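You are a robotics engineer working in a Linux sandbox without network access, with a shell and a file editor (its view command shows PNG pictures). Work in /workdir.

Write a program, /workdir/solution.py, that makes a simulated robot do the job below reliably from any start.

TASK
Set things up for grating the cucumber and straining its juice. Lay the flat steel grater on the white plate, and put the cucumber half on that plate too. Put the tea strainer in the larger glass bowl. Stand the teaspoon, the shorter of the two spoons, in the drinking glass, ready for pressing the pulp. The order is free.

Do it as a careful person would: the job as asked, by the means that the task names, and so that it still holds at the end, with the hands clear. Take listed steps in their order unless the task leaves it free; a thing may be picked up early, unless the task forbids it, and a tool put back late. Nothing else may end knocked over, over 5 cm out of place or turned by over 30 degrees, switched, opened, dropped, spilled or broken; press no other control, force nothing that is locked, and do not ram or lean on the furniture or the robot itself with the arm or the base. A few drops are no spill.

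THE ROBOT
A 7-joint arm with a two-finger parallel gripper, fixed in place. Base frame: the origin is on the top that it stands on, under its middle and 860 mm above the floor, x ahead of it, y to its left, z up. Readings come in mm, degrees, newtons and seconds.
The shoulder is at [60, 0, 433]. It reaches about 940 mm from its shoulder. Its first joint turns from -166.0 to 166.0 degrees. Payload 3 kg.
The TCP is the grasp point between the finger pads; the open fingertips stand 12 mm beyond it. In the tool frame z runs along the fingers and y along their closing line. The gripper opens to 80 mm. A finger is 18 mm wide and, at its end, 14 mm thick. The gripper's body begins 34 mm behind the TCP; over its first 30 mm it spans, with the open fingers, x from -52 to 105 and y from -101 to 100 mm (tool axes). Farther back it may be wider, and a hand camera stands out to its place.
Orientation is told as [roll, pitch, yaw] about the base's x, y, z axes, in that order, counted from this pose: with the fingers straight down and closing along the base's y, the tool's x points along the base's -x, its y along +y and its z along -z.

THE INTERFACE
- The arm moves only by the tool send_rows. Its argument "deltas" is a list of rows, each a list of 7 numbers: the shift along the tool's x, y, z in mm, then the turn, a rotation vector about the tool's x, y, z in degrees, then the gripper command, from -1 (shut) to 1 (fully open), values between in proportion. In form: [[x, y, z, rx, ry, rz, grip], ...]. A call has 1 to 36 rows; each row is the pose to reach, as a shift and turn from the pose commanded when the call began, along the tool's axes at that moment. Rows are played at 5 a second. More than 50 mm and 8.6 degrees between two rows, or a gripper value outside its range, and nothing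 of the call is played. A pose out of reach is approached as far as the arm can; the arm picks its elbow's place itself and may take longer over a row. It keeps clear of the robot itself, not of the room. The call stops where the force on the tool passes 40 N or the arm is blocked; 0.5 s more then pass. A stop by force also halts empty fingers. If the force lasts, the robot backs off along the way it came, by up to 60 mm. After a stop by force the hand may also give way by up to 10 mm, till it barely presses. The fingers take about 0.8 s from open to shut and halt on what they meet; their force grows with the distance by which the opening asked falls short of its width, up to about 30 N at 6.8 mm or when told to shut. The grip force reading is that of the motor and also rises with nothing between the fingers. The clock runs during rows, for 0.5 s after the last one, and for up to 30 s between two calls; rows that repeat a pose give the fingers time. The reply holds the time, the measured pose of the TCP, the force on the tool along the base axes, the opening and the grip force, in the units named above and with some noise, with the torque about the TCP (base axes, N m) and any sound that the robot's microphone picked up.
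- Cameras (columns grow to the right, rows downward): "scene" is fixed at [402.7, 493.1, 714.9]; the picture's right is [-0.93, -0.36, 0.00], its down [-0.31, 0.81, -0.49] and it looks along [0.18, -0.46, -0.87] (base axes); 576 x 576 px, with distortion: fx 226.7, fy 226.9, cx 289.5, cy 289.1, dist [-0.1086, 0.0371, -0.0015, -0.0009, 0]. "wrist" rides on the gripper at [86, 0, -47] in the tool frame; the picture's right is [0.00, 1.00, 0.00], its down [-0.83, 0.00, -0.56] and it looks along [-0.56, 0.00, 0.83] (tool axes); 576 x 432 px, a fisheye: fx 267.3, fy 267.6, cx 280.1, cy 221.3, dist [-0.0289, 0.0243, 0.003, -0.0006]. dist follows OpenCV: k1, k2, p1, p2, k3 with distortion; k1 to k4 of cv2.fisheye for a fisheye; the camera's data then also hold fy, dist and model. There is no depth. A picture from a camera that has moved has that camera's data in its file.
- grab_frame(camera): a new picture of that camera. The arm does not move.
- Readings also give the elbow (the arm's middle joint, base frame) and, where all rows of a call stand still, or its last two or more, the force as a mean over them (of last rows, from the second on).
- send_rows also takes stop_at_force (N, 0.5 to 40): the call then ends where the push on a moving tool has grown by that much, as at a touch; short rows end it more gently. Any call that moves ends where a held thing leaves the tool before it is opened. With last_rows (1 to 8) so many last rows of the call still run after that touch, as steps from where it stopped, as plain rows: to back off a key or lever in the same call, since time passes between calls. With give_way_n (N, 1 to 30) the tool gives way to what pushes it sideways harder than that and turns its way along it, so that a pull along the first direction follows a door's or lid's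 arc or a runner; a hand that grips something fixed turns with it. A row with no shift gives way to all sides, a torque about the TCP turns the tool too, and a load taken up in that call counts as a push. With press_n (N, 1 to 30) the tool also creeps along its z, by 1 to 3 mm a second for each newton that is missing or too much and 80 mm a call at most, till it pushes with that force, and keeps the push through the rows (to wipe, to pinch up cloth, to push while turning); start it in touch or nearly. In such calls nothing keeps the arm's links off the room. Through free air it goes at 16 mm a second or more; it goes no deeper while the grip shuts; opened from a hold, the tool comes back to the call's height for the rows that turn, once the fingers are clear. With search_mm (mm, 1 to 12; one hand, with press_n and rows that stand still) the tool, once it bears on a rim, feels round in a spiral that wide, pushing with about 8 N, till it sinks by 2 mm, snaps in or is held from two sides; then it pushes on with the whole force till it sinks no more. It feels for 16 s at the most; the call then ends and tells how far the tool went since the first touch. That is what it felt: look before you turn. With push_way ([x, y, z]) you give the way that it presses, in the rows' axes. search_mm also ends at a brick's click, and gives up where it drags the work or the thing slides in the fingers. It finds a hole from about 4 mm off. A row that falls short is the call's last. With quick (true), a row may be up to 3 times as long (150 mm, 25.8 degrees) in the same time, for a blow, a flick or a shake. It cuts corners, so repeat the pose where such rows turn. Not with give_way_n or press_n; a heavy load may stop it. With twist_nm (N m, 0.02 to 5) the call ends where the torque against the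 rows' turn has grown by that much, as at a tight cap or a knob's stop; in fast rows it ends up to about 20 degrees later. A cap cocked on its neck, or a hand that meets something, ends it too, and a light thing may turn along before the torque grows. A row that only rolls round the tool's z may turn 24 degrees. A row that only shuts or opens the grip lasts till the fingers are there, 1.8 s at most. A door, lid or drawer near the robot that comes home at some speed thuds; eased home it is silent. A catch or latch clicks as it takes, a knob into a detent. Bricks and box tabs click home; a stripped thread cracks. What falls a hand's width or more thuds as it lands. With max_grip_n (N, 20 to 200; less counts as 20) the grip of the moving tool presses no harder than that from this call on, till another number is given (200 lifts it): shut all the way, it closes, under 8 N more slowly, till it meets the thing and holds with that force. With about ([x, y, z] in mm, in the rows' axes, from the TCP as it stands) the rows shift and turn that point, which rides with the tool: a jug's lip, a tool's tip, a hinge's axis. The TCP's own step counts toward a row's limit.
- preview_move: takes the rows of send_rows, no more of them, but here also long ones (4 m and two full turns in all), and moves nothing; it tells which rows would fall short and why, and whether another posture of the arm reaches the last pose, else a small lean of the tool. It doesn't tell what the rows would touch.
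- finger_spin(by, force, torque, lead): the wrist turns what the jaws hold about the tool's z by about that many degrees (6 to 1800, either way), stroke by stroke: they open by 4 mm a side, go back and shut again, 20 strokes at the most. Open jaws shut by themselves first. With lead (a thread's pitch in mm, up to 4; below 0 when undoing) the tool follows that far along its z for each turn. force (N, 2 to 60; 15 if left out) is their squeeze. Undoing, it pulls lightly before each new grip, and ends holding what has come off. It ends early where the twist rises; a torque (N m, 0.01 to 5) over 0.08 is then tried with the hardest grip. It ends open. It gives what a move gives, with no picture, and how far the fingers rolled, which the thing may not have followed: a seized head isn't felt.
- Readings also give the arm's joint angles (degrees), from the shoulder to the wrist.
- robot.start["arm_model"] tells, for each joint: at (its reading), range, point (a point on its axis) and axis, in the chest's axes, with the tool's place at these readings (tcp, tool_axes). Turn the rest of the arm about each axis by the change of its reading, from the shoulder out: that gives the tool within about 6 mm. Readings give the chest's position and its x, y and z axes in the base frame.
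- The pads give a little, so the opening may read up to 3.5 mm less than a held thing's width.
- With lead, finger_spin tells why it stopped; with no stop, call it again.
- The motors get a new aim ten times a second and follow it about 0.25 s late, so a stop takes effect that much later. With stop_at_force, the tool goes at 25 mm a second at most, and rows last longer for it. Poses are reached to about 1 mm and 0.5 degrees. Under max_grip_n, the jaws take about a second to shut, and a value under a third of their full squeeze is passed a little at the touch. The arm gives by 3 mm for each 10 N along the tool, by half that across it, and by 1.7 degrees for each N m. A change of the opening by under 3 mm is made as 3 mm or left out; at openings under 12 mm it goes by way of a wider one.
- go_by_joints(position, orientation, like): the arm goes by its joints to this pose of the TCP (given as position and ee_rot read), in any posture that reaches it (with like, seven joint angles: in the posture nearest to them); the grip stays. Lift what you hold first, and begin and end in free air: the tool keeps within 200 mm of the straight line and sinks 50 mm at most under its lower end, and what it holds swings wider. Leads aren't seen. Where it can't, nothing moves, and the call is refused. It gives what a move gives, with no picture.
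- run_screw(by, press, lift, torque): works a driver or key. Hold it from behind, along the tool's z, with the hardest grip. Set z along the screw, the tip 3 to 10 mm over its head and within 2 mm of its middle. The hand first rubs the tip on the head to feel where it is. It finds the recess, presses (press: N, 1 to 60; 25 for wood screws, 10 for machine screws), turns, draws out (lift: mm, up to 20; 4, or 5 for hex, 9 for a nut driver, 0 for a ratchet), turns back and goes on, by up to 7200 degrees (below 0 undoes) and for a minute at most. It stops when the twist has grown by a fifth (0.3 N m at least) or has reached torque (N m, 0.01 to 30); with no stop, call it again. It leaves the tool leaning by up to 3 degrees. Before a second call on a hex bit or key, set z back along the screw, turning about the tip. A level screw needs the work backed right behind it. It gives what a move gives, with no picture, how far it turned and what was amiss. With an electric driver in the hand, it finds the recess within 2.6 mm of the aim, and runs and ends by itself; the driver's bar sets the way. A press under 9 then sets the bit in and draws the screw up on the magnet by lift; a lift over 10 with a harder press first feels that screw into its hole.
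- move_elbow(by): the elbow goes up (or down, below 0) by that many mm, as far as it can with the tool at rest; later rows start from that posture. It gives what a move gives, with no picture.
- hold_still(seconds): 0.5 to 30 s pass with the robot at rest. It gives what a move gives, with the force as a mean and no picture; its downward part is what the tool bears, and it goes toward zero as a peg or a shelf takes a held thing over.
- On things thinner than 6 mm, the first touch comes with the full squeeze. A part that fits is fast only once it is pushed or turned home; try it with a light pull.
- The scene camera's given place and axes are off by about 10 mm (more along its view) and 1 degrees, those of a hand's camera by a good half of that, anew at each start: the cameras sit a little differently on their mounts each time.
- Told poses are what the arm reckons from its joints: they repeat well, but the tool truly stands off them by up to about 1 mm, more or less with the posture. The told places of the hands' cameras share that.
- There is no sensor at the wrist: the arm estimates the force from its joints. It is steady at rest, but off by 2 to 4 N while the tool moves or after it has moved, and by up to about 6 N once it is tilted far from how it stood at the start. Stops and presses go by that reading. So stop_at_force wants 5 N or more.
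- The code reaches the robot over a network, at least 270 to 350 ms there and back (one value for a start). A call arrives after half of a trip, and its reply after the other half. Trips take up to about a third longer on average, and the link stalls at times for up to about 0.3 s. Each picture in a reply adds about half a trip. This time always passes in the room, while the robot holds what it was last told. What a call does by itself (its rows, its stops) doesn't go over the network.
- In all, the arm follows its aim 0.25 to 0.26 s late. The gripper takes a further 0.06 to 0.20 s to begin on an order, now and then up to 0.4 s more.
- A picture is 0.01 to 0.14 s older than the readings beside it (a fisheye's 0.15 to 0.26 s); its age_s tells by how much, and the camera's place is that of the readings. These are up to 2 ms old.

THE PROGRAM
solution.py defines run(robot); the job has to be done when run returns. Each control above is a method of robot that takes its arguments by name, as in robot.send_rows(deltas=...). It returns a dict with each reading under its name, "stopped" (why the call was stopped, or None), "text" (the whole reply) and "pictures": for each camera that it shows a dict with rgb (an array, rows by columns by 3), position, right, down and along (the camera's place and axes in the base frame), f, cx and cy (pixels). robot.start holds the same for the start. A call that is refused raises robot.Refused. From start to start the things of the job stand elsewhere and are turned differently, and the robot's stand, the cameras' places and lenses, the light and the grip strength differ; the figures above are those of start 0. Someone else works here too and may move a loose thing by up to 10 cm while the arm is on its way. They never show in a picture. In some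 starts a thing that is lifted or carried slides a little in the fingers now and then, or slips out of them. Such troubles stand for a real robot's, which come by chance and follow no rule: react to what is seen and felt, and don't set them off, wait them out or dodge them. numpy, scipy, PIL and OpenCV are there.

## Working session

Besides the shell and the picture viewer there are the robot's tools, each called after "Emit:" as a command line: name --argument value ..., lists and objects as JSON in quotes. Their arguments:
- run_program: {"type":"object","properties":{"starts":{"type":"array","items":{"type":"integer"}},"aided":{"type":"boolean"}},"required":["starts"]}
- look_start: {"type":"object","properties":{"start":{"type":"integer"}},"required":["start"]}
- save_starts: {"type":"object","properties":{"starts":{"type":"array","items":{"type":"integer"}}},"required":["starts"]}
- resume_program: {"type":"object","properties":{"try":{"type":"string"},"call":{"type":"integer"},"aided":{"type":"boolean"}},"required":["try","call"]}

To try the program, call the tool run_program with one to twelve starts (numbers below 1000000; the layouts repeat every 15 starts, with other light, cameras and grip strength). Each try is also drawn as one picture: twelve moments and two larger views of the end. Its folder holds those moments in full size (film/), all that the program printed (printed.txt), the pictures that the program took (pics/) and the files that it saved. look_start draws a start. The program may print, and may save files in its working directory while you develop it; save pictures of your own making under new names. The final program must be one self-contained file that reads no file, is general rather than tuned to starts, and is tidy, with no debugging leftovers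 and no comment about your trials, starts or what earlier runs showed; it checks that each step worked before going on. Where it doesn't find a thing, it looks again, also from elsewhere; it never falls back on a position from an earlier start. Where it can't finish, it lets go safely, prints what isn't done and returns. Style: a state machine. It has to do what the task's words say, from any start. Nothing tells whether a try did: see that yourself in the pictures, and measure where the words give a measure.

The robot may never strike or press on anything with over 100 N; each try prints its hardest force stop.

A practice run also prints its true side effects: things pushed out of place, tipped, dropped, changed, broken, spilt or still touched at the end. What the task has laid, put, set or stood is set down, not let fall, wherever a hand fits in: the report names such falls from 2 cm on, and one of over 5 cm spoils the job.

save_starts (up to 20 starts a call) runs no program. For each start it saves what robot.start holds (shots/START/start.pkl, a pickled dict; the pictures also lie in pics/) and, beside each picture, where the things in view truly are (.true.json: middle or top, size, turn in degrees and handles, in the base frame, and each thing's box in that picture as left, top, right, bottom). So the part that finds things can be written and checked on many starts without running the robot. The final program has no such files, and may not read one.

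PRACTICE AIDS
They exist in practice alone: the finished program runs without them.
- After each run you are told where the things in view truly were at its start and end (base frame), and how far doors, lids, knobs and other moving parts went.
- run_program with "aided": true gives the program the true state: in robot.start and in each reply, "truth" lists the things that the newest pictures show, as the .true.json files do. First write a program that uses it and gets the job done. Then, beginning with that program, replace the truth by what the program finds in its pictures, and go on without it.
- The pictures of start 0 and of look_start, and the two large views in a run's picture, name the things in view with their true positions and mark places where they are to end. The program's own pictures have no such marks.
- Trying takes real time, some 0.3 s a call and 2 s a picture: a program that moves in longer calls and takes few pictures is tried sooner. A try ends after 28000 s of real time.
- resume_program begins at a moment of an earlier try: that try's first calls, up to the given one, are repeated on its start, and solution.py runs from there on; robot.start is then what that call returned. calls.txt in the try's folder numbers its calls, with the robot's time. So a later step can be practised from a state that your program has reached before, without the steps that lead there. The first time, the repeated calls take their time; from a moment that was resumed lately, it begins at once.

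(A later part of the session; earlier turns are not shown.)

```bash
cd /workdir/dev && cat build.sh && wc -l s*.py dev_tail.py && cat s1_arm.py s2_space.py
```

```text
#!/bin/sh
cd /workdir/dev; cat s1_arm.py s2_space.py s3_sight.py s4_*.py s5_*.py s6_*.py s7_*.py > sol.py
cat sol.py dev_tail.py > ../solution.py
echo "def note(*a): pass" >> sol.py
python -m py_compile ../solution.py
   204 s1_arm.py
   236 s2_space.py
   157 s3_sight.py
   155 s4_things.py
   198 s5_models.py
    96 s6_plan.py
   353 s7_run.py
    12 shape.py
    27 shape2.py
  1400 sol.py
    58 dev_tail.py
  2896 total
import itertools
from dataclasses import dataclass, field, replace
from enum import Enum, auto
from functools import lru_cache

import cv2
import numpy as np
from scipy.optimize import least_squares
from scipy.sparse.csgraph import dijkstra
from scipy.spatial.transform import Rotation

# Lengths are in mm, angles in degrees, places in the base frame. The table top is z = 0.

UP = np.array([0.0, 0.0, 1.0])


# ---------------------------------------------------------------- geometry

def turn(axis, angle):
    """Rotation matrices about the x, y or z axis (0, 1, 2) for an array of angles."""
    angle = np.radians(angle)
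    i, j = (axis + 1) % 3, (axis + 2) % 3
    m = np.zeros(np.shape(angle) + (3, 3))
    m[..., axis, axis] = 1
    m[..., i, i] = m[..., j, j] = np.cos(angle)
    m[..., j, i] = np.sin(angle)
    m[..., i, j] = -np.sin(angle)
    return m


def frame(place=(0, 0, 0), yaw=0.0, pitch=0.0, roll=0.0):
    """4 x 4 poses; the arguments broadcast. A positive pitch lowers the x axis."""
    axes = turn(2, yaw) @ turn(1, pitch) @ turn(0, roll)
    place = np.asarray(place, float)
    pose = np.zeros(np.broadcast_shapes(axes.shape[:-2], place.shape[:-1]) + (4, 4))
    pose[..., :3, :3], pose[..., :3, 3], pose[..., 3, 3] = axes, place, 1
    return pose


def apply(pose, points):
    return np.asarray(points) @ np.swapaxes(pose[..., :3, :3], -1, -2) + pose[..., None, :3, 3]


def shifted(pose, by):
    pose = pose.copy()
    pose[..., :3, 3] += by
    return pose


def heading(vector):
    return np.degrees(np.arctan2(vector[..., 1], vector[..., 0]))


def unit(angle):
    return turn(2, angle)[..., 0]


def wrap(angle):
    return (angle + 180) % 360 - 180


def length(vector):
    return np.linalg.norm(vector, axis=-1)


def pose_gap(a, b):
    """Distance and angle between two poses."""
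    return length(a[:3, 3] - b[:3, 3]), np.degrees(Rotation.from_matrix(a[:3, :3].T @ b[:3, :3]).magnitude())


def between(a, b, step, angle_step=6.0):
    """Poses along the straight way from a to b, the last of them b."""
    distance, angle = pose_gap(a, b)
    count = max(1, int(np.ceil(max(distance / step, angle / angle_step))))
    share = np.arange(1, count + 1)[:, None] / count
    poses = frame(a[:3, 3] + share * (b[:3, 3] - a[:3, 3]))
    spin = Rotation.from_matrix(a[:3, :3].T @ b[:3, :3]).as_rotvec()
    poses[:, :3, :3] = a[:3, :3] @ Rotation.from_rotvec(share * spin).as_matrix()
    return poses


def combinations(*values):
    """One array for each argument; together they run through all combinations."""
    return np.array(list(itertools.product(*values)), float).T


# ---------------------------------------------------------------- the arm

SHOULDER = np.array([60.0, 0.0, 433.0])
UPPER_ARM, FOREARM, ELBOW_OFFSET, WRIST_OFFSET, TOOL_LENGTH = 316.0, 384.0, 82.5, 88.0, 207.0
LINK_STEPS = np.array([[0, 0, 0], [0, 0, 0], [ELBOW_OFFSET, 0, UPPER_ARM], [-ELBOW_OFFSET, 0, FOREARM],
                       [0, 0, 0], [-WRIST_OFFSET, 0, 0], [0, 0, TOOL_LENGTH]])
JOINT_AXES = (2, 1, 2, 1, 2, 1, 2)
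JOINT_LOW = np.array([-160, -95, -160, 34, -160, -27, -203])
JOINT_HIGH = np.array([160, 95, 160, 168, 160, 150, 113])
DOWN = frame(pitch=180)
FULL_OPENING = 80.0
FINGERTIP = np.array([9.0, 14.0, 12.0])     # half its width, its thickness, its length beyond the TCP

# Balls (x, y, z, radius) that cover the links, each in the frame of its own joint.
LINK_BALLS = {
    2: [(0, 0, 170, 65), (20, 20, 250, 68), (82, 50, 316, 62)],
    3: [(0, -50, 0, 62), (-60, -10, 70, 66), (-82, 0, 130, 62)],
    4: [(0, 0, -200, 58), (0, 45, -150, 56), (0, 75, -90, 52), (0, 80, -35, 52), (0, 78, 0, 56)],
    5: [(0, 0, 0, 58), (-45, 0, 0, 56), (-88, 0, 20, 50), (-88, 0, -35, 52)],
}
HAND_BALLS = np.array(
    [(x, y, -46, 12) for x in (-9, 9) for y in np.linspace(-90, 90, 11)]
    + [(0, y, -72, 29) for y in np.linspace(-75, 75, 5)]
    + [(0, 0, -125, 47), (0, -68, -128, 38), (0, 75, -105, 22),
       (94, 0, -59, 21), (68, 0, -76, 11), (48, 0, -87, 12), (-40, 0, -64, 19), (-40, 0, -82, 19)])


def finger_balls(opening):
    return np.array([(x, side * (opening / 2 + y), z, radius) for side in (-1, 1)
                     for x, y, z, radius in [(-3, 7, 5, 7), (3, 7, 5, 7), (0, 8, -6, 9), (0, 14, -17, 10),
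                                             (0, 17, -27, 11)]])


def fingertip_corners(opening):
    x, y = combinations((-FINGERTIP[0], FINGERTIP[0]), (-opening / 2 - FINGERTIP[1], opening / 2 + FINGERTIP[1]))
    return np.column_stack([x, y, np.full(4, FINGERTIP[2])])


def link_frames(joints):
    """The frames of the seven joints and of the TCP, for joint angles of shape (..., 7)."""
    joints = np.asarray(joints, float)
    frames = np.zeros(joints.shape[:-1] + (8, 4, 4))
    frames[..., 3, 3] = 1
    axes, place = np.eye(3), SHOULDER
    for i in range(7):
        axes = axes @ turn(JOINT_AXES[i], joints[..., i])
        frames[..., i, :3, :3], frames[..., i, :3, 3] = axes, place
        place = place + axes @ LINK_STEPS[i]
    frames[..., 7, :3, :3], frames[..., 7, :3, 3] = axes, place
    return frames


def tool_pose(joints):
    return link_frames(joints)[..., 7, :, :]


def postures(poses):
    """All postures that reach each of the poses, by steps of the last joint: (pose index, joints)."""
    last = np.arange(JOINT_LOW[6], JOINT_HIGH[6], 3.0)
    axes = poses[:, None, :3, :3] @ turn(2, -last)
    reach = poses[:, None, :3, 3] - TOOL_LENGTH * axes[..., 2] + WRIST_OFFSET * axes[..., 0] - SHOULDER
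    upper, fore = np.hypot(UPPER_ARM, ELBOW_OFFSET), np.hypot(FOREARM, ELBOW_OFFSET)
    bend = ((reach ** 2).sum(-1) - upper ** 2 - fore ** 2) / (2 * upper * fore)
    q4 = np.arccos(np.clip(bend, -1, 1)) + np.arctan(ELBOW_OFFSET / UPPER_ARM) + np.arctan(ELBOW_OFFSET / FOREARM)
    across = ELBOW_OFFSET * (np.cos(q4) - 1) - UPPER_ARM * np.sin(q4)
    along = ELBOW_OFFSET * np.sin(q4) + UPPER_ARM * np.cos(q4) + FOREARM
    local = np.einsum("nkij,nki->nkj", axes, reach)
    sine = -local[..., 1] / across
    index, k = np.nonzero((abs(bend) < 1) & (abs(sine) < 1))
    q5 = np.arcsin(sine[index, k])
    q5, index, k = np.r_[q5, np.pi - q5], np.r_[index, index], np.r_[k, k]
    q6 = np.arctan2(across[index, k] * np.cos(q5), along[index, k]) - np.arctan2(*local[index, k].T[[0, 2]])
    q4, q5, q6 = np.degrees(q4[index, k]), wrap(np.degrees(q5)), wrap(np.degrees(q6))
    m = axes[index, k] @ turn(1, -q6) @ turn(2, -q5) @ turn(1, -q4)
    sign = np.where(m[:, 2, 0] <= 0, 1, -1)
    q1 = heading(sign[:, None] * m[:, :2, 2])
    q2 = sign * np.degrees(np.arccos(np.clip(m[:, 2, 2], -1, 1)))
    q3 = np.degrees(np.arctan2(sign * m[:, 2, 1], -sign * m[:, 2, 0]))
    joints = np.column_stack([q1, q2, q3, q4, q5, q6, last[k]])
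    inside = within_limits(joints)
    return index[inside], joints[inside]


def within_limits(joints, slack=0.0):
    return ((joints > JOINT_LOW - slack) & (joints < JOINT_HIGH + slack)).all(-1)


def awkwardness(joints):
    """Grows as the elbow swings aside, the wrist rolls over or a joint nears its limit."""
    room = np.minimum(joints - JOINT_LOW, JOINT_HIGH - joints)
    swing = joints[..., 2] * np.sin(np.radians(np.maximum(abs(joints[..., 1]), 15)))
    return (swing / 25) ** 2 + (joints[..., 4] / 90) ** 2 + (np.maximum(0, 1 - room / 15) ** 2).sum(-1)


def follow(joints, poses):
    """The postures that the arm takes along rows (least joint motion), or None if it falls short."""
    joints, way = np.array(joints, float), []
    for pose in poses:
        for _ in range(4):
            frames = link_frames(joints)
            axes, tool = frames[np.arange(7), :3, JOINT_AXES], frames[7]
            jacobian = np.vstack([np.cross(axes, tool[:3, 3] - frames[:7, :3, 3]).T / 1000, axes.T])
            error = np.r_[(pose[:3, 3] - tool[:3, 3]) / 1000, cv2.Rodrigues(pose[:3, :3] @ tool[:3, :3].T)[0][:, 0]]
            if length(error) < 2e-4:
                break
            step = jacobian.T @ np.linalg.solve(jacobian @ jacobian.T + 1e-6 * np.eye(6), error)
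            joints = joints + np.degrees(step)
        if length(error) > 3e-3 or not within_limits(joints, slack=3.0):
            return None
        way.append(joints)
    return np.array(way)


def arm_balls(frames):
    """Middles and radii of the balls round the links, for link frames."""
    balls = [np.array(b, float) for b in LINK_BALLS.values()]
    middles = [apply(frames[..., i, :, :], b[:, :3]) for i, b in zip(LINK_BALLS, balls)]
    return np.concatenate(middles, -2), np.concatenate(balls)[:, 3]


# ---------------------------------------------------------------- free space

TABLE_HALF = np.array([750.0, 400.0])       # in the table's frame, y points to the wall
FLAT_THINGS = 20.0                          # always kept clear for things that are not looked for
LOW_THINGS, TALL_THINGS = 50.0, 95.0        # kept clear in free moves with a load, and without one
NO_LOAD = np.zeros((0, 4))


@dataclass
class Block:
    """An upright box, rounded by a radius; with no size but the radius it is a cylinder."""
    pose: np.ndarray
    half: tuple
    heights: tuple
    margin: float
    radius: float = 0.0

    def distance(self, points):
        local = abs((points[..., :2] - self.pose[:2, 3]) @ self.pose[:2, :2])
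        x, y = local[..., 0] - self.half[0], local[..., 1] - self.half[1]
        side = np.hypot(np.maximum(x, 0), np.maximum(y, 0)) + np.minimum(np.maximum(x, y), 0) - self.radius
        over = np.maximum(points[..., 2] - self.heights[1], self.heights[0] - points[..., 2])
        outside = np.hypot(np.maximum(side, 0), np.maximum(over, 0))
        return outside + np.minimum(np.maximum(side, over), 0) - self.margin


@dataclass
class Vessel:
    """A hollow round thing, given by the line of its inner wall as (radius, height) points."""
    middle: np.ndarray
    profile: tuple
    margin: float

    def distance(self, points):
        spot = length(points[..., :2] - self.middle[:2]) + 1j * points[..., 2]
        corners = [complex(*corner) for corner in self.profile]
        gaps = [abs(spot - a - np.clip(((spot - a) / (b - a)).real, 0, 1) * (b - a))
                for a, b in zip(corners, corners[1:])]
        return np.min(gaps, axis=0) - self.margin


def block(pose, xs, ys, heights, margin):
    return Block(pose @ frame([np.mean(xs), np.mean(ys), 0]), (np.ptp(xs) / 2, np.ptp(ys) / 2), heights, margin)


def post(place, radius, top, margin):
    return Block(frame([place[0], place[1], 0]), (0, 0), (-50, top), margin, radius)


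FOOT_RADIUS = 138.0
STAND = [block(frame(), (-190, 147), (-130, 216), (68, 103), 7), post((0, 0), FOOT_RADIUS, 70, 7),
         post((-155, 170), 32, 1300, 20)]
COLUMN = [post(SHOULDER, 85, 490, 15), block(frame(), (-95, 110), (-95, 95), (100, 220), 15)]


def furniture(table):
    """The wall with its shelf and brackets, and what stands beyond the table's two ends."""
    return [block(table, (-2000, 2000), (412, 900), (-900, 2000), 15),
            block(table, (-700, 400), (224, 450), (545, 800), 22),
            *[block(table, (x - 30, x + 65), ys, (low, 560), 22)
              for x in (-540, 220) for ys, low in (((370, 450), 355), ((320, 450), 440), ((250, 450), 500))],
            block(table, (-1500, -770), (-230, 450), (-900, 330), 15),
            block(table, (770, 1500), (-230, 450), (-900, 280), 15)]


def clearance(obstacles, middles, radii):
    """The least free distance of balls of shape (..., n, 3) from the obstacles."""
    least = np.full(middles.shape[:-2], np.inf)
    for obstacle in obstacles if len(radii) else ():
        least = np.minimum(least, (obstacle.distance(middles) - radii).min(-1))
    return least


@dataclass
class Space:
    """The obstacles of a move, the opening of the fingers, and balls round what they hold (tool frame).

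    Zones are regions in which things may stand. In short moves at the work, fingers and load may enter them,
    and the load may touch the vessels. Berths are regions that only free moves go round.
    """
    obstacles: list
    zones: list = field(default_factory=list)
    berths: list = field(default_factory=list)
    vessels: list = field(default_factory=list)
    opening: float = FULL_OPENING
    load: np.ndarray = field(default_factory=NO_LOAD.copy)

    def hand_room(self, poses):
        """Free distance round the hand. Fingers and load may come down to the table, the rest may not."""
        balls = np.vstack([HAND_BALLS, finger_balls(self.opening), self.load])
        middles = apply(poses, balls[:, :3])
        body, hand = middles[..., :len(HAND_BALLS), :], slice(len(balls) - len(self.load))
        return np.minimum.reduce([clearance(self.obstacles + STAND + COLUMN, middles, balls[:, 3]),
                                  clearance(self.vessels, middles[..., hand, :], balls[hand, 3]),
                                  clearance(self.zones, body, HAND_BALLS[:, 3]),
                                  (body[..., 2] - HAND_BALLS[:, 3]).min(-1) - FLAT_THINGS])

    def arm_room(self, joints):
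        middles, radii = arm_balls(link_frames(joints))
        outer = slice(-len(LINK_BALLS[4]) - len(LINK_BALLS[5]), None)
        return np.minimum.reduce([clearance(self.obstacles + self.zones + self.vessels + STAND, middles, radii),
                                  clearance(COLUMN, middles[..., outer, :], radii[outer]),
                                  (middles[..., 2] - radii).min(-1) - FLAT_THINGS])

    def travel_room(self, joints):
        """Free distances for free moves, in columns: from obstacles, zones, berths and the things on the table."""
        balls = np.vstack([HAND_BALLS, finger_balls(self.opening), self.load])
        middles, radii = apply(tool_pose(joints), balls[:, :3]), balls[:, 3]
        return np.stack([np.minimum(clearance(self.obstacles + STAND + COLUMN, middles, radii), self.arm_room(joints)),
                         clearance(self.zones, middles, radii), clearance(self.berths, middles, radii),
                         (middles[..., 2] - radii).min(-1) - (LOW_THINGS if len(self.load) else TALL_THINGS)], -1)

    def way_from(self, joints, poses):
        """The posture at the end of a free way along the poses, or None."""
        way = follow(joints, poses)
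        if way is None or min(self.hand_room(poses).min(), self.arm_room(way).min()) < 0:
            return None
        return way[-1]

    def best_postures(self, poses, near, tries=10):
        """For each pose its cheapest free posture and the cost of that, which is infinite if there is none."""
        best, costs = np.zeros((len(poses), 7)), np.full(len(poses), np.inf)
        index, joints = postures(poses)
        cost = awkwardness(joints) + 0.3 * length(joints - near) / 90
        order = np.lexsort((cost, index))
        rank = np.arange(len(order)) - np.searchsorted(index[order], index[order])
        order = order[(rank % 2 == 0) & (rank < 2 * tries)]
        index, joints = index[order], joints[order]
        room = self.arm_room(joints)
        cost = np.where(room > 0, cost[order] + np.maximum(0, 1 - room / 30) ** 2, np.inf)
        order = np.argsort(-cost)
        best[index[order]], costs[index[order]] = joints[order], cost[order]
        return best, costs

    def route(self, start, goal, margin=15.0):
        """Postures that lead from start to goal by straight, free legs in joint space, or None."""
        ends = np.array([start, goal])
        end_room, end_places = np.minimum(self.travel_room(ends), margin) - 2, tool_pose(ends)[:, :3, 3]

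        def free(joints):
            away = length(tool_pose(joints)[:, None, :3, 3] - end_places)[..., None]
            return (self.travel_room(joints) > np.minimum(margin, (end_room + 0.1 * away).min(1))).all(-1)

        rng = np.random.default_rng(0)
        for count, spread in ((0, 0), (150, 12), (400, 30)):
            vias = start + rng.random((count, 1)) * (goal - start) + rng.normal(0, spread, (count, 7))
            vias = vias[within_limits(vias)]
            nodes = np.vstack([ends, vias[free(vias)] if count else vias])
            places = tool_pose(nodes)[:, :3, 3]
            costs = length(nodes[:, None] - nodes) + 0.2 * length(places[:, None] - places) + 20
            proven = set()
            for _ in range(1 + count):
                before = dijkstra(costs, indices=0, return_predecessors=True)[1]
                if before[1] < 0:
                    break
                path = [1]
                while path[0] != 0:
                    path.insert(0, before[path[0]])
                for a, b in zip(path, path[1:]):
                    if (a, b) not in proven:
                        steps = int(abs(nodes[a] - nodes[b]).max() / 1.5) + 2
                        if not free(np.linspace(nodes[a], nodes[b], steps)).all():
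                            costs[a, b] = costs[b, a] = 0
                            break
                        proven.add((a, b))
                else:
                    return nodes[path[1:]]
        return None


# ---------------------------------------------------------------- driving the arm

class Trouble(Exception):
    """A step did not come off."""


class Arm:
    """Moves the robot and keeps its newest reading and the pose that it was last told."""

    def __init__(self, robot):
        self.robot = robot
        self.grip = 1.0
        self.take(robot.start)

    def take(self, reading, told=None):
        """Notes a reply; tells whether the tool got to the pose that it was told."""
        self.reading = reading
        roll, pitch, yaw = reading["ee_rot"]
        self.pose = frame(reading["position"], yaw, pitch, roll) @ DOWN
        self.joints = np.array(reading["joint angles"], float)
        self.width = reading["width"]
        distance, angle = pose_gap(self.pose, self.pose if told is None else told)
        arrived = not reading["stopped"] and distance < 4.0 and angle < 2.0
        self.told = told if arrived and told is not None else self.pose
        return arrived

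    def play(self, poses, **options):
        """Plays the poses as rows; tells whether all of them were reached."""
        for first in range(0, len(poses), 36):
            part = np.array(poses[first:first + 36])
            steps = np.linalg.inv(self.told) @ part
            rows = np.column_stack([steps[:, :3, 3], Rotation.from_matrix(steps[:, :3, :3]).as_rotvec(degrees=True),
                                    np.full(len(part), self.grip)])
            if not self.take(self.robot.send_rows(deltas=rows.tolist(), **options), part[-1]):
                return False
        return True

    def glide(self, goal, step=20.0, **options):
        return self.play(between(self.told, goal, step), **options)

    def set_opening(self, opening):
        self.grip = 2 * opening / FULL_OPENING - 1
        return self.play([self.told] * 3)

    def swing(self, goal):
        """Goes straight in joint space, in pieces short enough for the tool to keep near each chord."""
        way = np.linspace(self.joints, goal, 21)
        places = tool_pose(way)[:, :3, 3]
        bulge = length(places - np.linspace(places[0], places[-1], 21)).max()
        if bulge > 120 or places[:, 2].min() < min(places[0, 2], places[-1, 2]) - 30:
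            return self.swing(way[10]) and self.swing(goal)
        pose = tool_pose(goal)
        angles = Rotation.from_matrix((pose @ DOWN)[:3, :3]).as_euler("xyz", degrees=True)
        try:
            reply = self.robot.go_by_joints(position=pose[:3, 3].tolist(), orientation=angles.tolist(),
                                            like=np.asarray(goal).tolist())
        except self.robot.Refused as refusal:
            print("move refused:", refusal)
            return False
        return self.take(reply, pose)

    def travel(self, goal, space):
        route = space.route(self.joints, goal)
        return route is not None and all(self.swing(posture) for posture in route)
```

```bash
cd /workdir/dev && cat s3_sight.py s4_things.py
```

```text
# ---------------------------------------------------------------- pictures

CAMERA = frame([86, 0, -47], yaw=90, roll=-34.25)       # the wrist camera in the tool frame, as told
PAD_CORNER = np.array([9.0, 49.3, 9.0])                 # outer tip corner of a dark pad, fingers open


def blur(image, sigma):
    if np.iscomplexobj(image):
        return blur(image.real, sigma) + 1j * blur(image.imag, sigma)
    return cv2.GaussianBlur(np.ascontiguousarray(image, np.float32), (0, 0), sigma)


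def sample(image, spots):
    """The values of a real or complex image at pixel places given as column + 1j * row."""
    if np.iscomplexobj(image):
        return sample(image[..., None].view(np.float32), spots).view(np.complex64)[..., 0]
    places = np.ascontiguousarray(spots, np.complex64).reshape(-1, spots.shape[-1], 1).view(np.float32)
    return cv2.remap(image, places, None, cv2.INTER_LINEAR).reshape(spots.shape + image.shape[2:])


def level_grid(pose, half, step, height=0.0):
    """Points of a level rectangle round a pose, as rows along its x axis."""
    xs, ys = (np.arange(-(h // step), h // step + 1) * step for h in half)
    return apply(pose, np.stack(np.broadcast_arrays(xs, ys[:, None], height), -1)).astype(np.float32)


class View:
    """A picture of the wrist camera, with that camera's pose and the parts that the hand hides."""

    def __init__(self, picture, tool, opening, mount):
        self.picture, self.tool, self.opening = picture, tool, opening
        self.told = frame(picture["position"])
        self.told[:3, :3] = Rotation.from_matrix(
            np.column_stack([picture["right"], picture["down"], picture["along"]])).as_matrix()
        self.rgb = np.asarray(picture["rgb"])
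        self.set_mount(mount)

    def gray(self):
        return self.rgb.mean(-1, dtype=np.float32)

    def set_mount(self, mount):
        self.pose = self.told @ mount
        self.place = self.pose[:3, 3]
        self.open_part = np.zeros(self.rgb.shape[:2], np.uint8)
        self.open_part[4:390, 4:-4] = 1
        balls = np.vstack([finger_balls(self.opening), HAND_BALLS[HAND_BALLS[:, 0] == 9]])
        middles = apply(self.tool, balls[:, :3])
        sizes = 1.3 * self.picture["f"] * balls[:, 3] / length(middles - self.place) + 6
        for spot, size in zip(self.project(middles)[0], sizes):
            cv2.circle(self.open_part, (int(spot.real), int(spot.imag)), int(size), 0, -1)

    def hide(self, balls):
        """Leaves out the part of the picture that a held thing covers, given balls round it in the tool frame."""
        corners = np.vstack([balls[:, :3] + np.outer(balls[:, 3] + 3, way) for way in np.r_[np.eye(3), -np.eye(3)]])
        spots = self.project(apply(self.tool, corners))[0]
        cv2.fillConvexPoly(self.open_part, cv2.convexHull(np.int32(np.column_stack([spots.real, spots.imag]))), 0)

    def project(self, points, pose=None):
        """Pixel places of the points, and for each 1 if it is in sight, else 0."""
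        pose = (self.pose if pose is None else pose).astype(points.dtype)
        local = (points - pose[:3, 3]) @ pose[:3, :3]
        aside = np.hypot(local[..., 0], local[..., 1]) + 1e-6
        angle = np.arctan2(aside, local[..., 2])
        lens = self.picture
        bent = np.minimum(angle, 1.5)
        scale = bent * np.polyval(np.float32([*lens["dist"][3::-1], 1]), bent * bent) / aside
        spots = lens["cx"] + lens["f"] * scale * local[..., 0] + 1j * (lens["cy"] + lens["fy"] * scale * local[..., 1])
        return spots, sample(self.open_part, spots) * (angle < 1.02)

    def field(self, kind, distance):
        """A map of the picture, at a scale that suits things so far away.

        "green" and "pink" tell how much a pixel has that colour, "busy" how much sharp detail lies round it,
        and "edges" the strength and doubled direction of the edge through it.
        """
        if kind in ("green", "pink"):
            return self.scaled_field(kind, 1.0)
        return self.scaled_field(kind, float(2 ** (np.clip(np.round(2 * np.log2(350 / distance)), 0, 4) / 2)))

    @lru_cache(maxsize=24)
    def scaled_field(self, kind, scale):
        gray = self.gray()
        lit = gray > 60
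        if kind == "edges":
            down, right = np.gradient(blur(gray, 0.9 * np.sqrt(scale)))
            along = (1j * right - down) ** 2
            grain = 3 * np.median(abs(along[lit & (gray < 250)])) + 0.2
            here, around = blur(abs(along), scale), blur(abs(along), 4 * scale)
            return blur(along, scale) / (here + 1e-6) * np.maximum(here - 0.8 * around, 0) / (around + grain)
        if kind == "busy":
            detail = blur(abs(blur(gray, 0.9) - blur(gray, 2.0)), 1.2 * scale)
            return np.clip((detail - 1.5 * np.median(detail[lit])) / 3, 0, 1)
        red, green, blue = (blur(self.rgb, scale) / np.float32(np.median(self.rgb[lit], axis=0))).transpose(2, 0, 1)
        lead = (np.minimum(green - blue, 2.5 * (green - red) + 0.3 * (green - blue)) if kind == "green"
                else np.minimum(red - green, 2.5 * (blue - green)) - 0.25 * green)
        return np.clip(5 * lead / (green + 0.05) - 0.3, 0, 1)

    def weight(self, points):
        """How much the view counts at these points: near and steep counts most."""
        distance = length(points - self.place)
        return (300 / np.maximum(distance, 220)) ** 3 * np.clip((self.place[2] - points[..., 2]) / distance, 0, 1)


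def find_mount(views):
    """How the wrist camera truly sits on its mount, from where the open fingers' pads appear."""
    view, step = views[0], 0.25
    gray = np.log(np.mean([v.gray() for v in views], axis=0) + 10)
    corners = []
    for side in (-1, 1):
        ys, zs = np.arange(20, 85, step), np.arange(-25, 45, step)
        plane = apply(view.tool, np.stack(np.broadcast_arrays(PAD_CORNER[0], side * ys, zs[:, None]), -1))
        spots = view.project(plane, view.told)[0]
        patch = blur(sample(gray, spots), 1.5)
        along, outward = np.gradient(patch)
        tip = cv2.blur(along, (26, 1), anchor=(25, 0))
        flank = cv2.blur(outward, (1, 40), anchor=(0, 39))
        dark = np.maximum(np.median(patch) - cv2.blur(patch, (26, 40), anchor=(25, 39)), 0)
        match = np.maximum(np.roll(tip, 4, axis=1), 0) * np.maximum(np.roll(flank, 4, axis=0), 0) * dark
        corners.append(spots.flat[match.argmax()])
    true = apply(view.tool, [PAD_CORNER * (1, -1, 1), PAD_CORNER])

    def misfit(x):
        miss = view.project(true, view.told @ frame(x[:3], x[3]))[0] - corners
        return np.r_[miss.real, miss.imag, x / (20, 20, 40, 2)]

    x = least_squares(misfit, np.zeros(4)).x
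    return frame(x[:3], x[3]) if length(x[:3]) < 35 and abs(x[3]) < 3 else None


def find_table(views):
    """The table's frame and a score from 0 to 1: its top is a rectangle brighter than what lies round it."""
    step, half = 5.0, 1600
    grid = level_grid(frame(), (half, half), step)
    slope, total = 0, 0.004
    for view in views:
        spots, seen = view.project(grid)
        down, right = np.gradient(blur(np.log(sample(blur(view.gray(), 1.0), spots) + 10), 1.0))
        weight = cv2.erode(seen, np.ones((9, 9), np.uint8)) * np.sqrt(view.weight(grid))
        slope, total = slope + weight * (right + 1j * down) / (np.hypot(right, down) + 0.015), total + weight
    slope = (slope / total).astype(np.complex64)
    wide, deep = (TABLE_HALF / step).astype(int)

    def best_at(yaw):
        turned = level_grid(frame(yaw=yaw) @ frame([0, TABLE_HALF[1] / 2, 0]), TABLE_HALF * (2, 1.5), step)
        local = sample(slope, (turned[..., 0] + half + 1j * (turned[..., 1] + half)) / step)
        local = local * np.complex64(np.exp(-1j * np.radians(yaw)))
        long, short = cv2.blur(local.imag.copy(), (2 * wide, 1)), cv2.blur(local.real.copy(), (1, 2 * deep))
        middles = np.s_[deep:-deep, wide:-wide]
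        score = (1.5 * np.roll(long, deep, 0) - 0.5 * np.roll(long, -deep, 0)
                 + 0.5 * (np.roll(short, wide, 1) - np.roll(short, -wide, 1)))[middles]
        return float(score.max()), yaw, tuple(turned[middles].reshape(-1, 3)[score.argmax()])

    rough = max(map(best_at, np.arange(-180, 180, 1.5)))[1]
    score, yaw, place = max(map(best_at, rough + np.arange(-1, 1.1, 0.25)))
    return frame(place, yaw), score


# ---------------------------------------------------------------- fitting shapes to pictures

@dataclass
class Pattern:
    """Weighted points, with directions, at which a thing shows in one kind of map (see View.field)."""
    points: np.ndarray
    directions: np.ndarray
    weights: np.ndarray
    kind: str

    def __add__(self, other):
        return Pattern(np.vstack([self.points, other.points]), np.vstack([self.directions, other.directions]),
                       np.r_[self.weights, other.weights], self.kind)

    def moved(self, matrix):
        return Pattern(apply(matrix, self.points), self.directions @ matrix[:3, :3].T, self.weights, self.kind)

    def mirrored(self):
        return self + self.moved(np.diag([1.0, -1, 1, 1]))

    def shares(self):
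        return (self.weights / self.weights[self.weights > 0].sum()).astype(np.float32)

    def reach(self):
        return length(self.points[:, :2]).max()

    def scores(self, poses, views):
        """How well the pattern fits the views at each of the poses, from 0 to 1."""
        points = apply(poses, self.points).astype(np.float32)
        directions = (self.directions @ np.swapaxes(poses[:, :3, :3], 1, 2)).astype(np.float32)
        found, total = 0, 0.05
        for view in views:
            spots, seen = view.project(points)
            response = sample(view.field(self.kind, length(points.mean((0, 1)) - view.place)), spots)
            if self.kind == "edges":
                step = view.project(points + directions)[0] - spots + 1e-6
                response = np.minimum((response * step.conj() / step).real, 1.0)
            weight = seen * view.weight(points)
            found, total = found + weight * response, total + weight
        shown = (total > 0.06) @ np.maximum(self.shares(), 0)
        return (found / total) @ self.shares() / np.minimum(shown + 0.25, 1).clip(0.7)

    def refine(self, pose, views, freedoms=("x", "y", "yaw"), span=3.0, about=None):
        """The best fitting pose near the given one, and its score. The freedoms count in the frame about."""
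        about = frame(pose[:3, 3], heading(pose[:2, 0])) if about is None else about
        steps = dict.fromkeys(("x", "y", "z", "yaw", "pitch", "roll"), np.zeros(3 ** len(freedoms)))
        steps.update(zip(freedoms, combinations(*[(0, -1, 1)] * len(freedoms))))
        shifts = np.column_stack([steps["x"], steps["y"], steps["z"]])
        turns = np.degrees([steps["yaw"], steps["pitch"], 3 * steps["roll"]]) / self.reach()
        while span > 0.3:
            poses = about @ frame(span * shifts, *(span * turns)) @ np.linalg.inv(about) @ pose
            score = self.scores(poses, views)
            pose, span = poses[score.argmax()], span * (0.75 if score.argmax() else 0.5)
        return pose, float(score.max())


def line(corners, weight=1.0, spacing=5.0, kind="edges"):
    corners = np.array(corners, float)
    run = np.r_[0, np.cumsum(length(np.diff(corners, axis=0)))]
    stops = np.linspace(0, run[-1], max(2, round(run[-1] / spacing) + 1))
    ends = np.column_stack([np.interp(stops, run, c) for c in corners.T])
    steps = np.diff(ends, axis=0)
    return Pattern(ends[:-1] + steps / 2, steps / length(steps)[:, None], np.full(len(steps), weight), kind)


def oval(middle, half_length, half_width, weight=1.0, count=40, pitch=0.0, kind="edges"):
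    angles, size = np.arange(count) * 360 / count, (half_length, half_width, 0)
    steps = unit(angles + 90) * size
    flat = Pattern(unit(angles) * size, steps / length(steps)[:, None], np.full(count, weight), kind)
    return flat.moved(frame(middle, pitch=pitch))


def ring(radius, height, weight=1.0, count=48, kind="edges"):
    return oval((0, 0, height), radius, radius, weight, count, kind=kind)


def best_views(views, place, count=5):
    return sorted(views, key=lambda view: -float(view.weight(place) * view.project(place[None])[1][0]))[:count]


class Chart:
    """What several views show over a patch of the table, merged on a grid, level by level."""
    STEP, LEVEL, BORDER = 2.0, 8.0, 100

    def __init__(self, views, pose, half):
        self.views, self.yaw = views, heading(pose[:2, 0])
        self.grid = level_grid(pose, half, self.STEP)
        self.layers = {}

    def layer(self, kind, level):
        if (kind, level) not in self.layers:
            if len(self.layers) > 6:
                del self.layers[next(iter(self.layers))]
            height = (level + 0.5) * self.LEVEL
            grid = self.grid + np.float32([0, 0, height])
            found, total = np.zeros(grid.shape[:2], np.complex64), np.full(grid.shape[:2], 0.15, np.float32)
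            for view in self.views:
                rows, columns = np.nonzero(view.project(grid[::16, ::16])[1] * view.weight(grid[::16, ::16]) > 0.04)
                if len(rows) < 2:
                    continue
                part = np.s_[max(16 * rows.min() - 16, 0):16 * rows.max() + 16,
                             max(16 * columns.min() - 16, 0):16 * columns.max() + 16]
                spots, seen = view.project(grid[part])
                response = sample(view.field(kind, 0.7 * max(view.place[2] - height, 50)), spots)
                if kind == "edges":
                    edges, (down, right), response = response, np.gradient(spots), 0
                    for way in np.exp(1j * np.radians([0, 60, 120])).astype(np.complex64):
                        step = right * way.real + down * way.imag + 1e-6
                        response = response + np.minimum((edges * step.conj() / step).real, 1.0) * (way * way / 1.5)
                weight = seen * view.weight(grid[part])
                found[part] += weight * response
                total[part] += weight
            found /= total
            self.layers[kind, level] = [np.pad(part, self.BORDER) for part in (found.real, found.imag)]
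        return self.layers[kind, level]

    def search(self, pattern, is_round, count):
        """The poses on the table at which the pattern fits best, clear of the robot's foot."""
        rows, columns = self.grid.shape[:2]
        best, best_yaw = np.zeros((rows, columns), np.float32), np.zeros((rows, columns), np.float32)
        for yaw in [0] if is_round else np.arange(0, 360, np.degrees(4 / pattern.reach())):
            turned, score = pattern.moved(frame(yaw=yaw)), np.zeros_like(best)
            doubled = unit(2 * heading(turned.directions) * (pattern.kind == "edges"))[:, :2]
            for point, factors in zip(turned.points, doubled * pattern.shares()[:, None]):
                column, row = np.round(point[:2] / self.STEP).astype(int) + self.BORDER
                for layer, factor in zip(self.layer(pattern.kind, int(max(point[2], 0) // self.LEVEL)), factors):
                    cv2.scaleAdd(layer[row:row + rows, column:column + columns], float(factor), score, score)
            best_yaw[score > best] = yaw
            best = np.maximum(best, score)
        best[length(self.grid) < FOOT_RADIUS + (pattern.reach() if is_round else 10)] = 0
        poses = []
        for _ in range(count):
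            row, column = np.unravel_index(best.argmax(), best.shape)
            poses.append(frame(self.grid[row, column], self.yaw + best_yaw[row, column]))
            cv2.circle(best, (int(column), int(row)), 5, 0, -1)
        return poses


def true_mount(mount, views, things):
    """Tilts the camera about the fingertips, which it has right already, till the views agree best on the things."""
    pivot = frame(apply(np.linalg.inv(CAMERA @ mount), [PAD_CORNER * (1, 0, 1)])[0])
    chosen = [(thing, best_views(views, thing.pose[:3, 3], 6)) for thing in things]

    def agreement(candidate):
        for view in views:
            view.pose = view.told @ candidate
        return sum(thing.outline.refine(thing.pose, near, span=2.0)[1] for thing, near in chosen)

    for step in (0.4, 0.3, 0.15):
        tilts = frame((0, 0, 0), 0, *(step * combinations((0, -1, 1), (0, -1, 1))))
        mount = max(mount @ pivot @ tilts @ np.linalg.inv(pivot), key=agreement)
    agreement(mount)
    return mount
```

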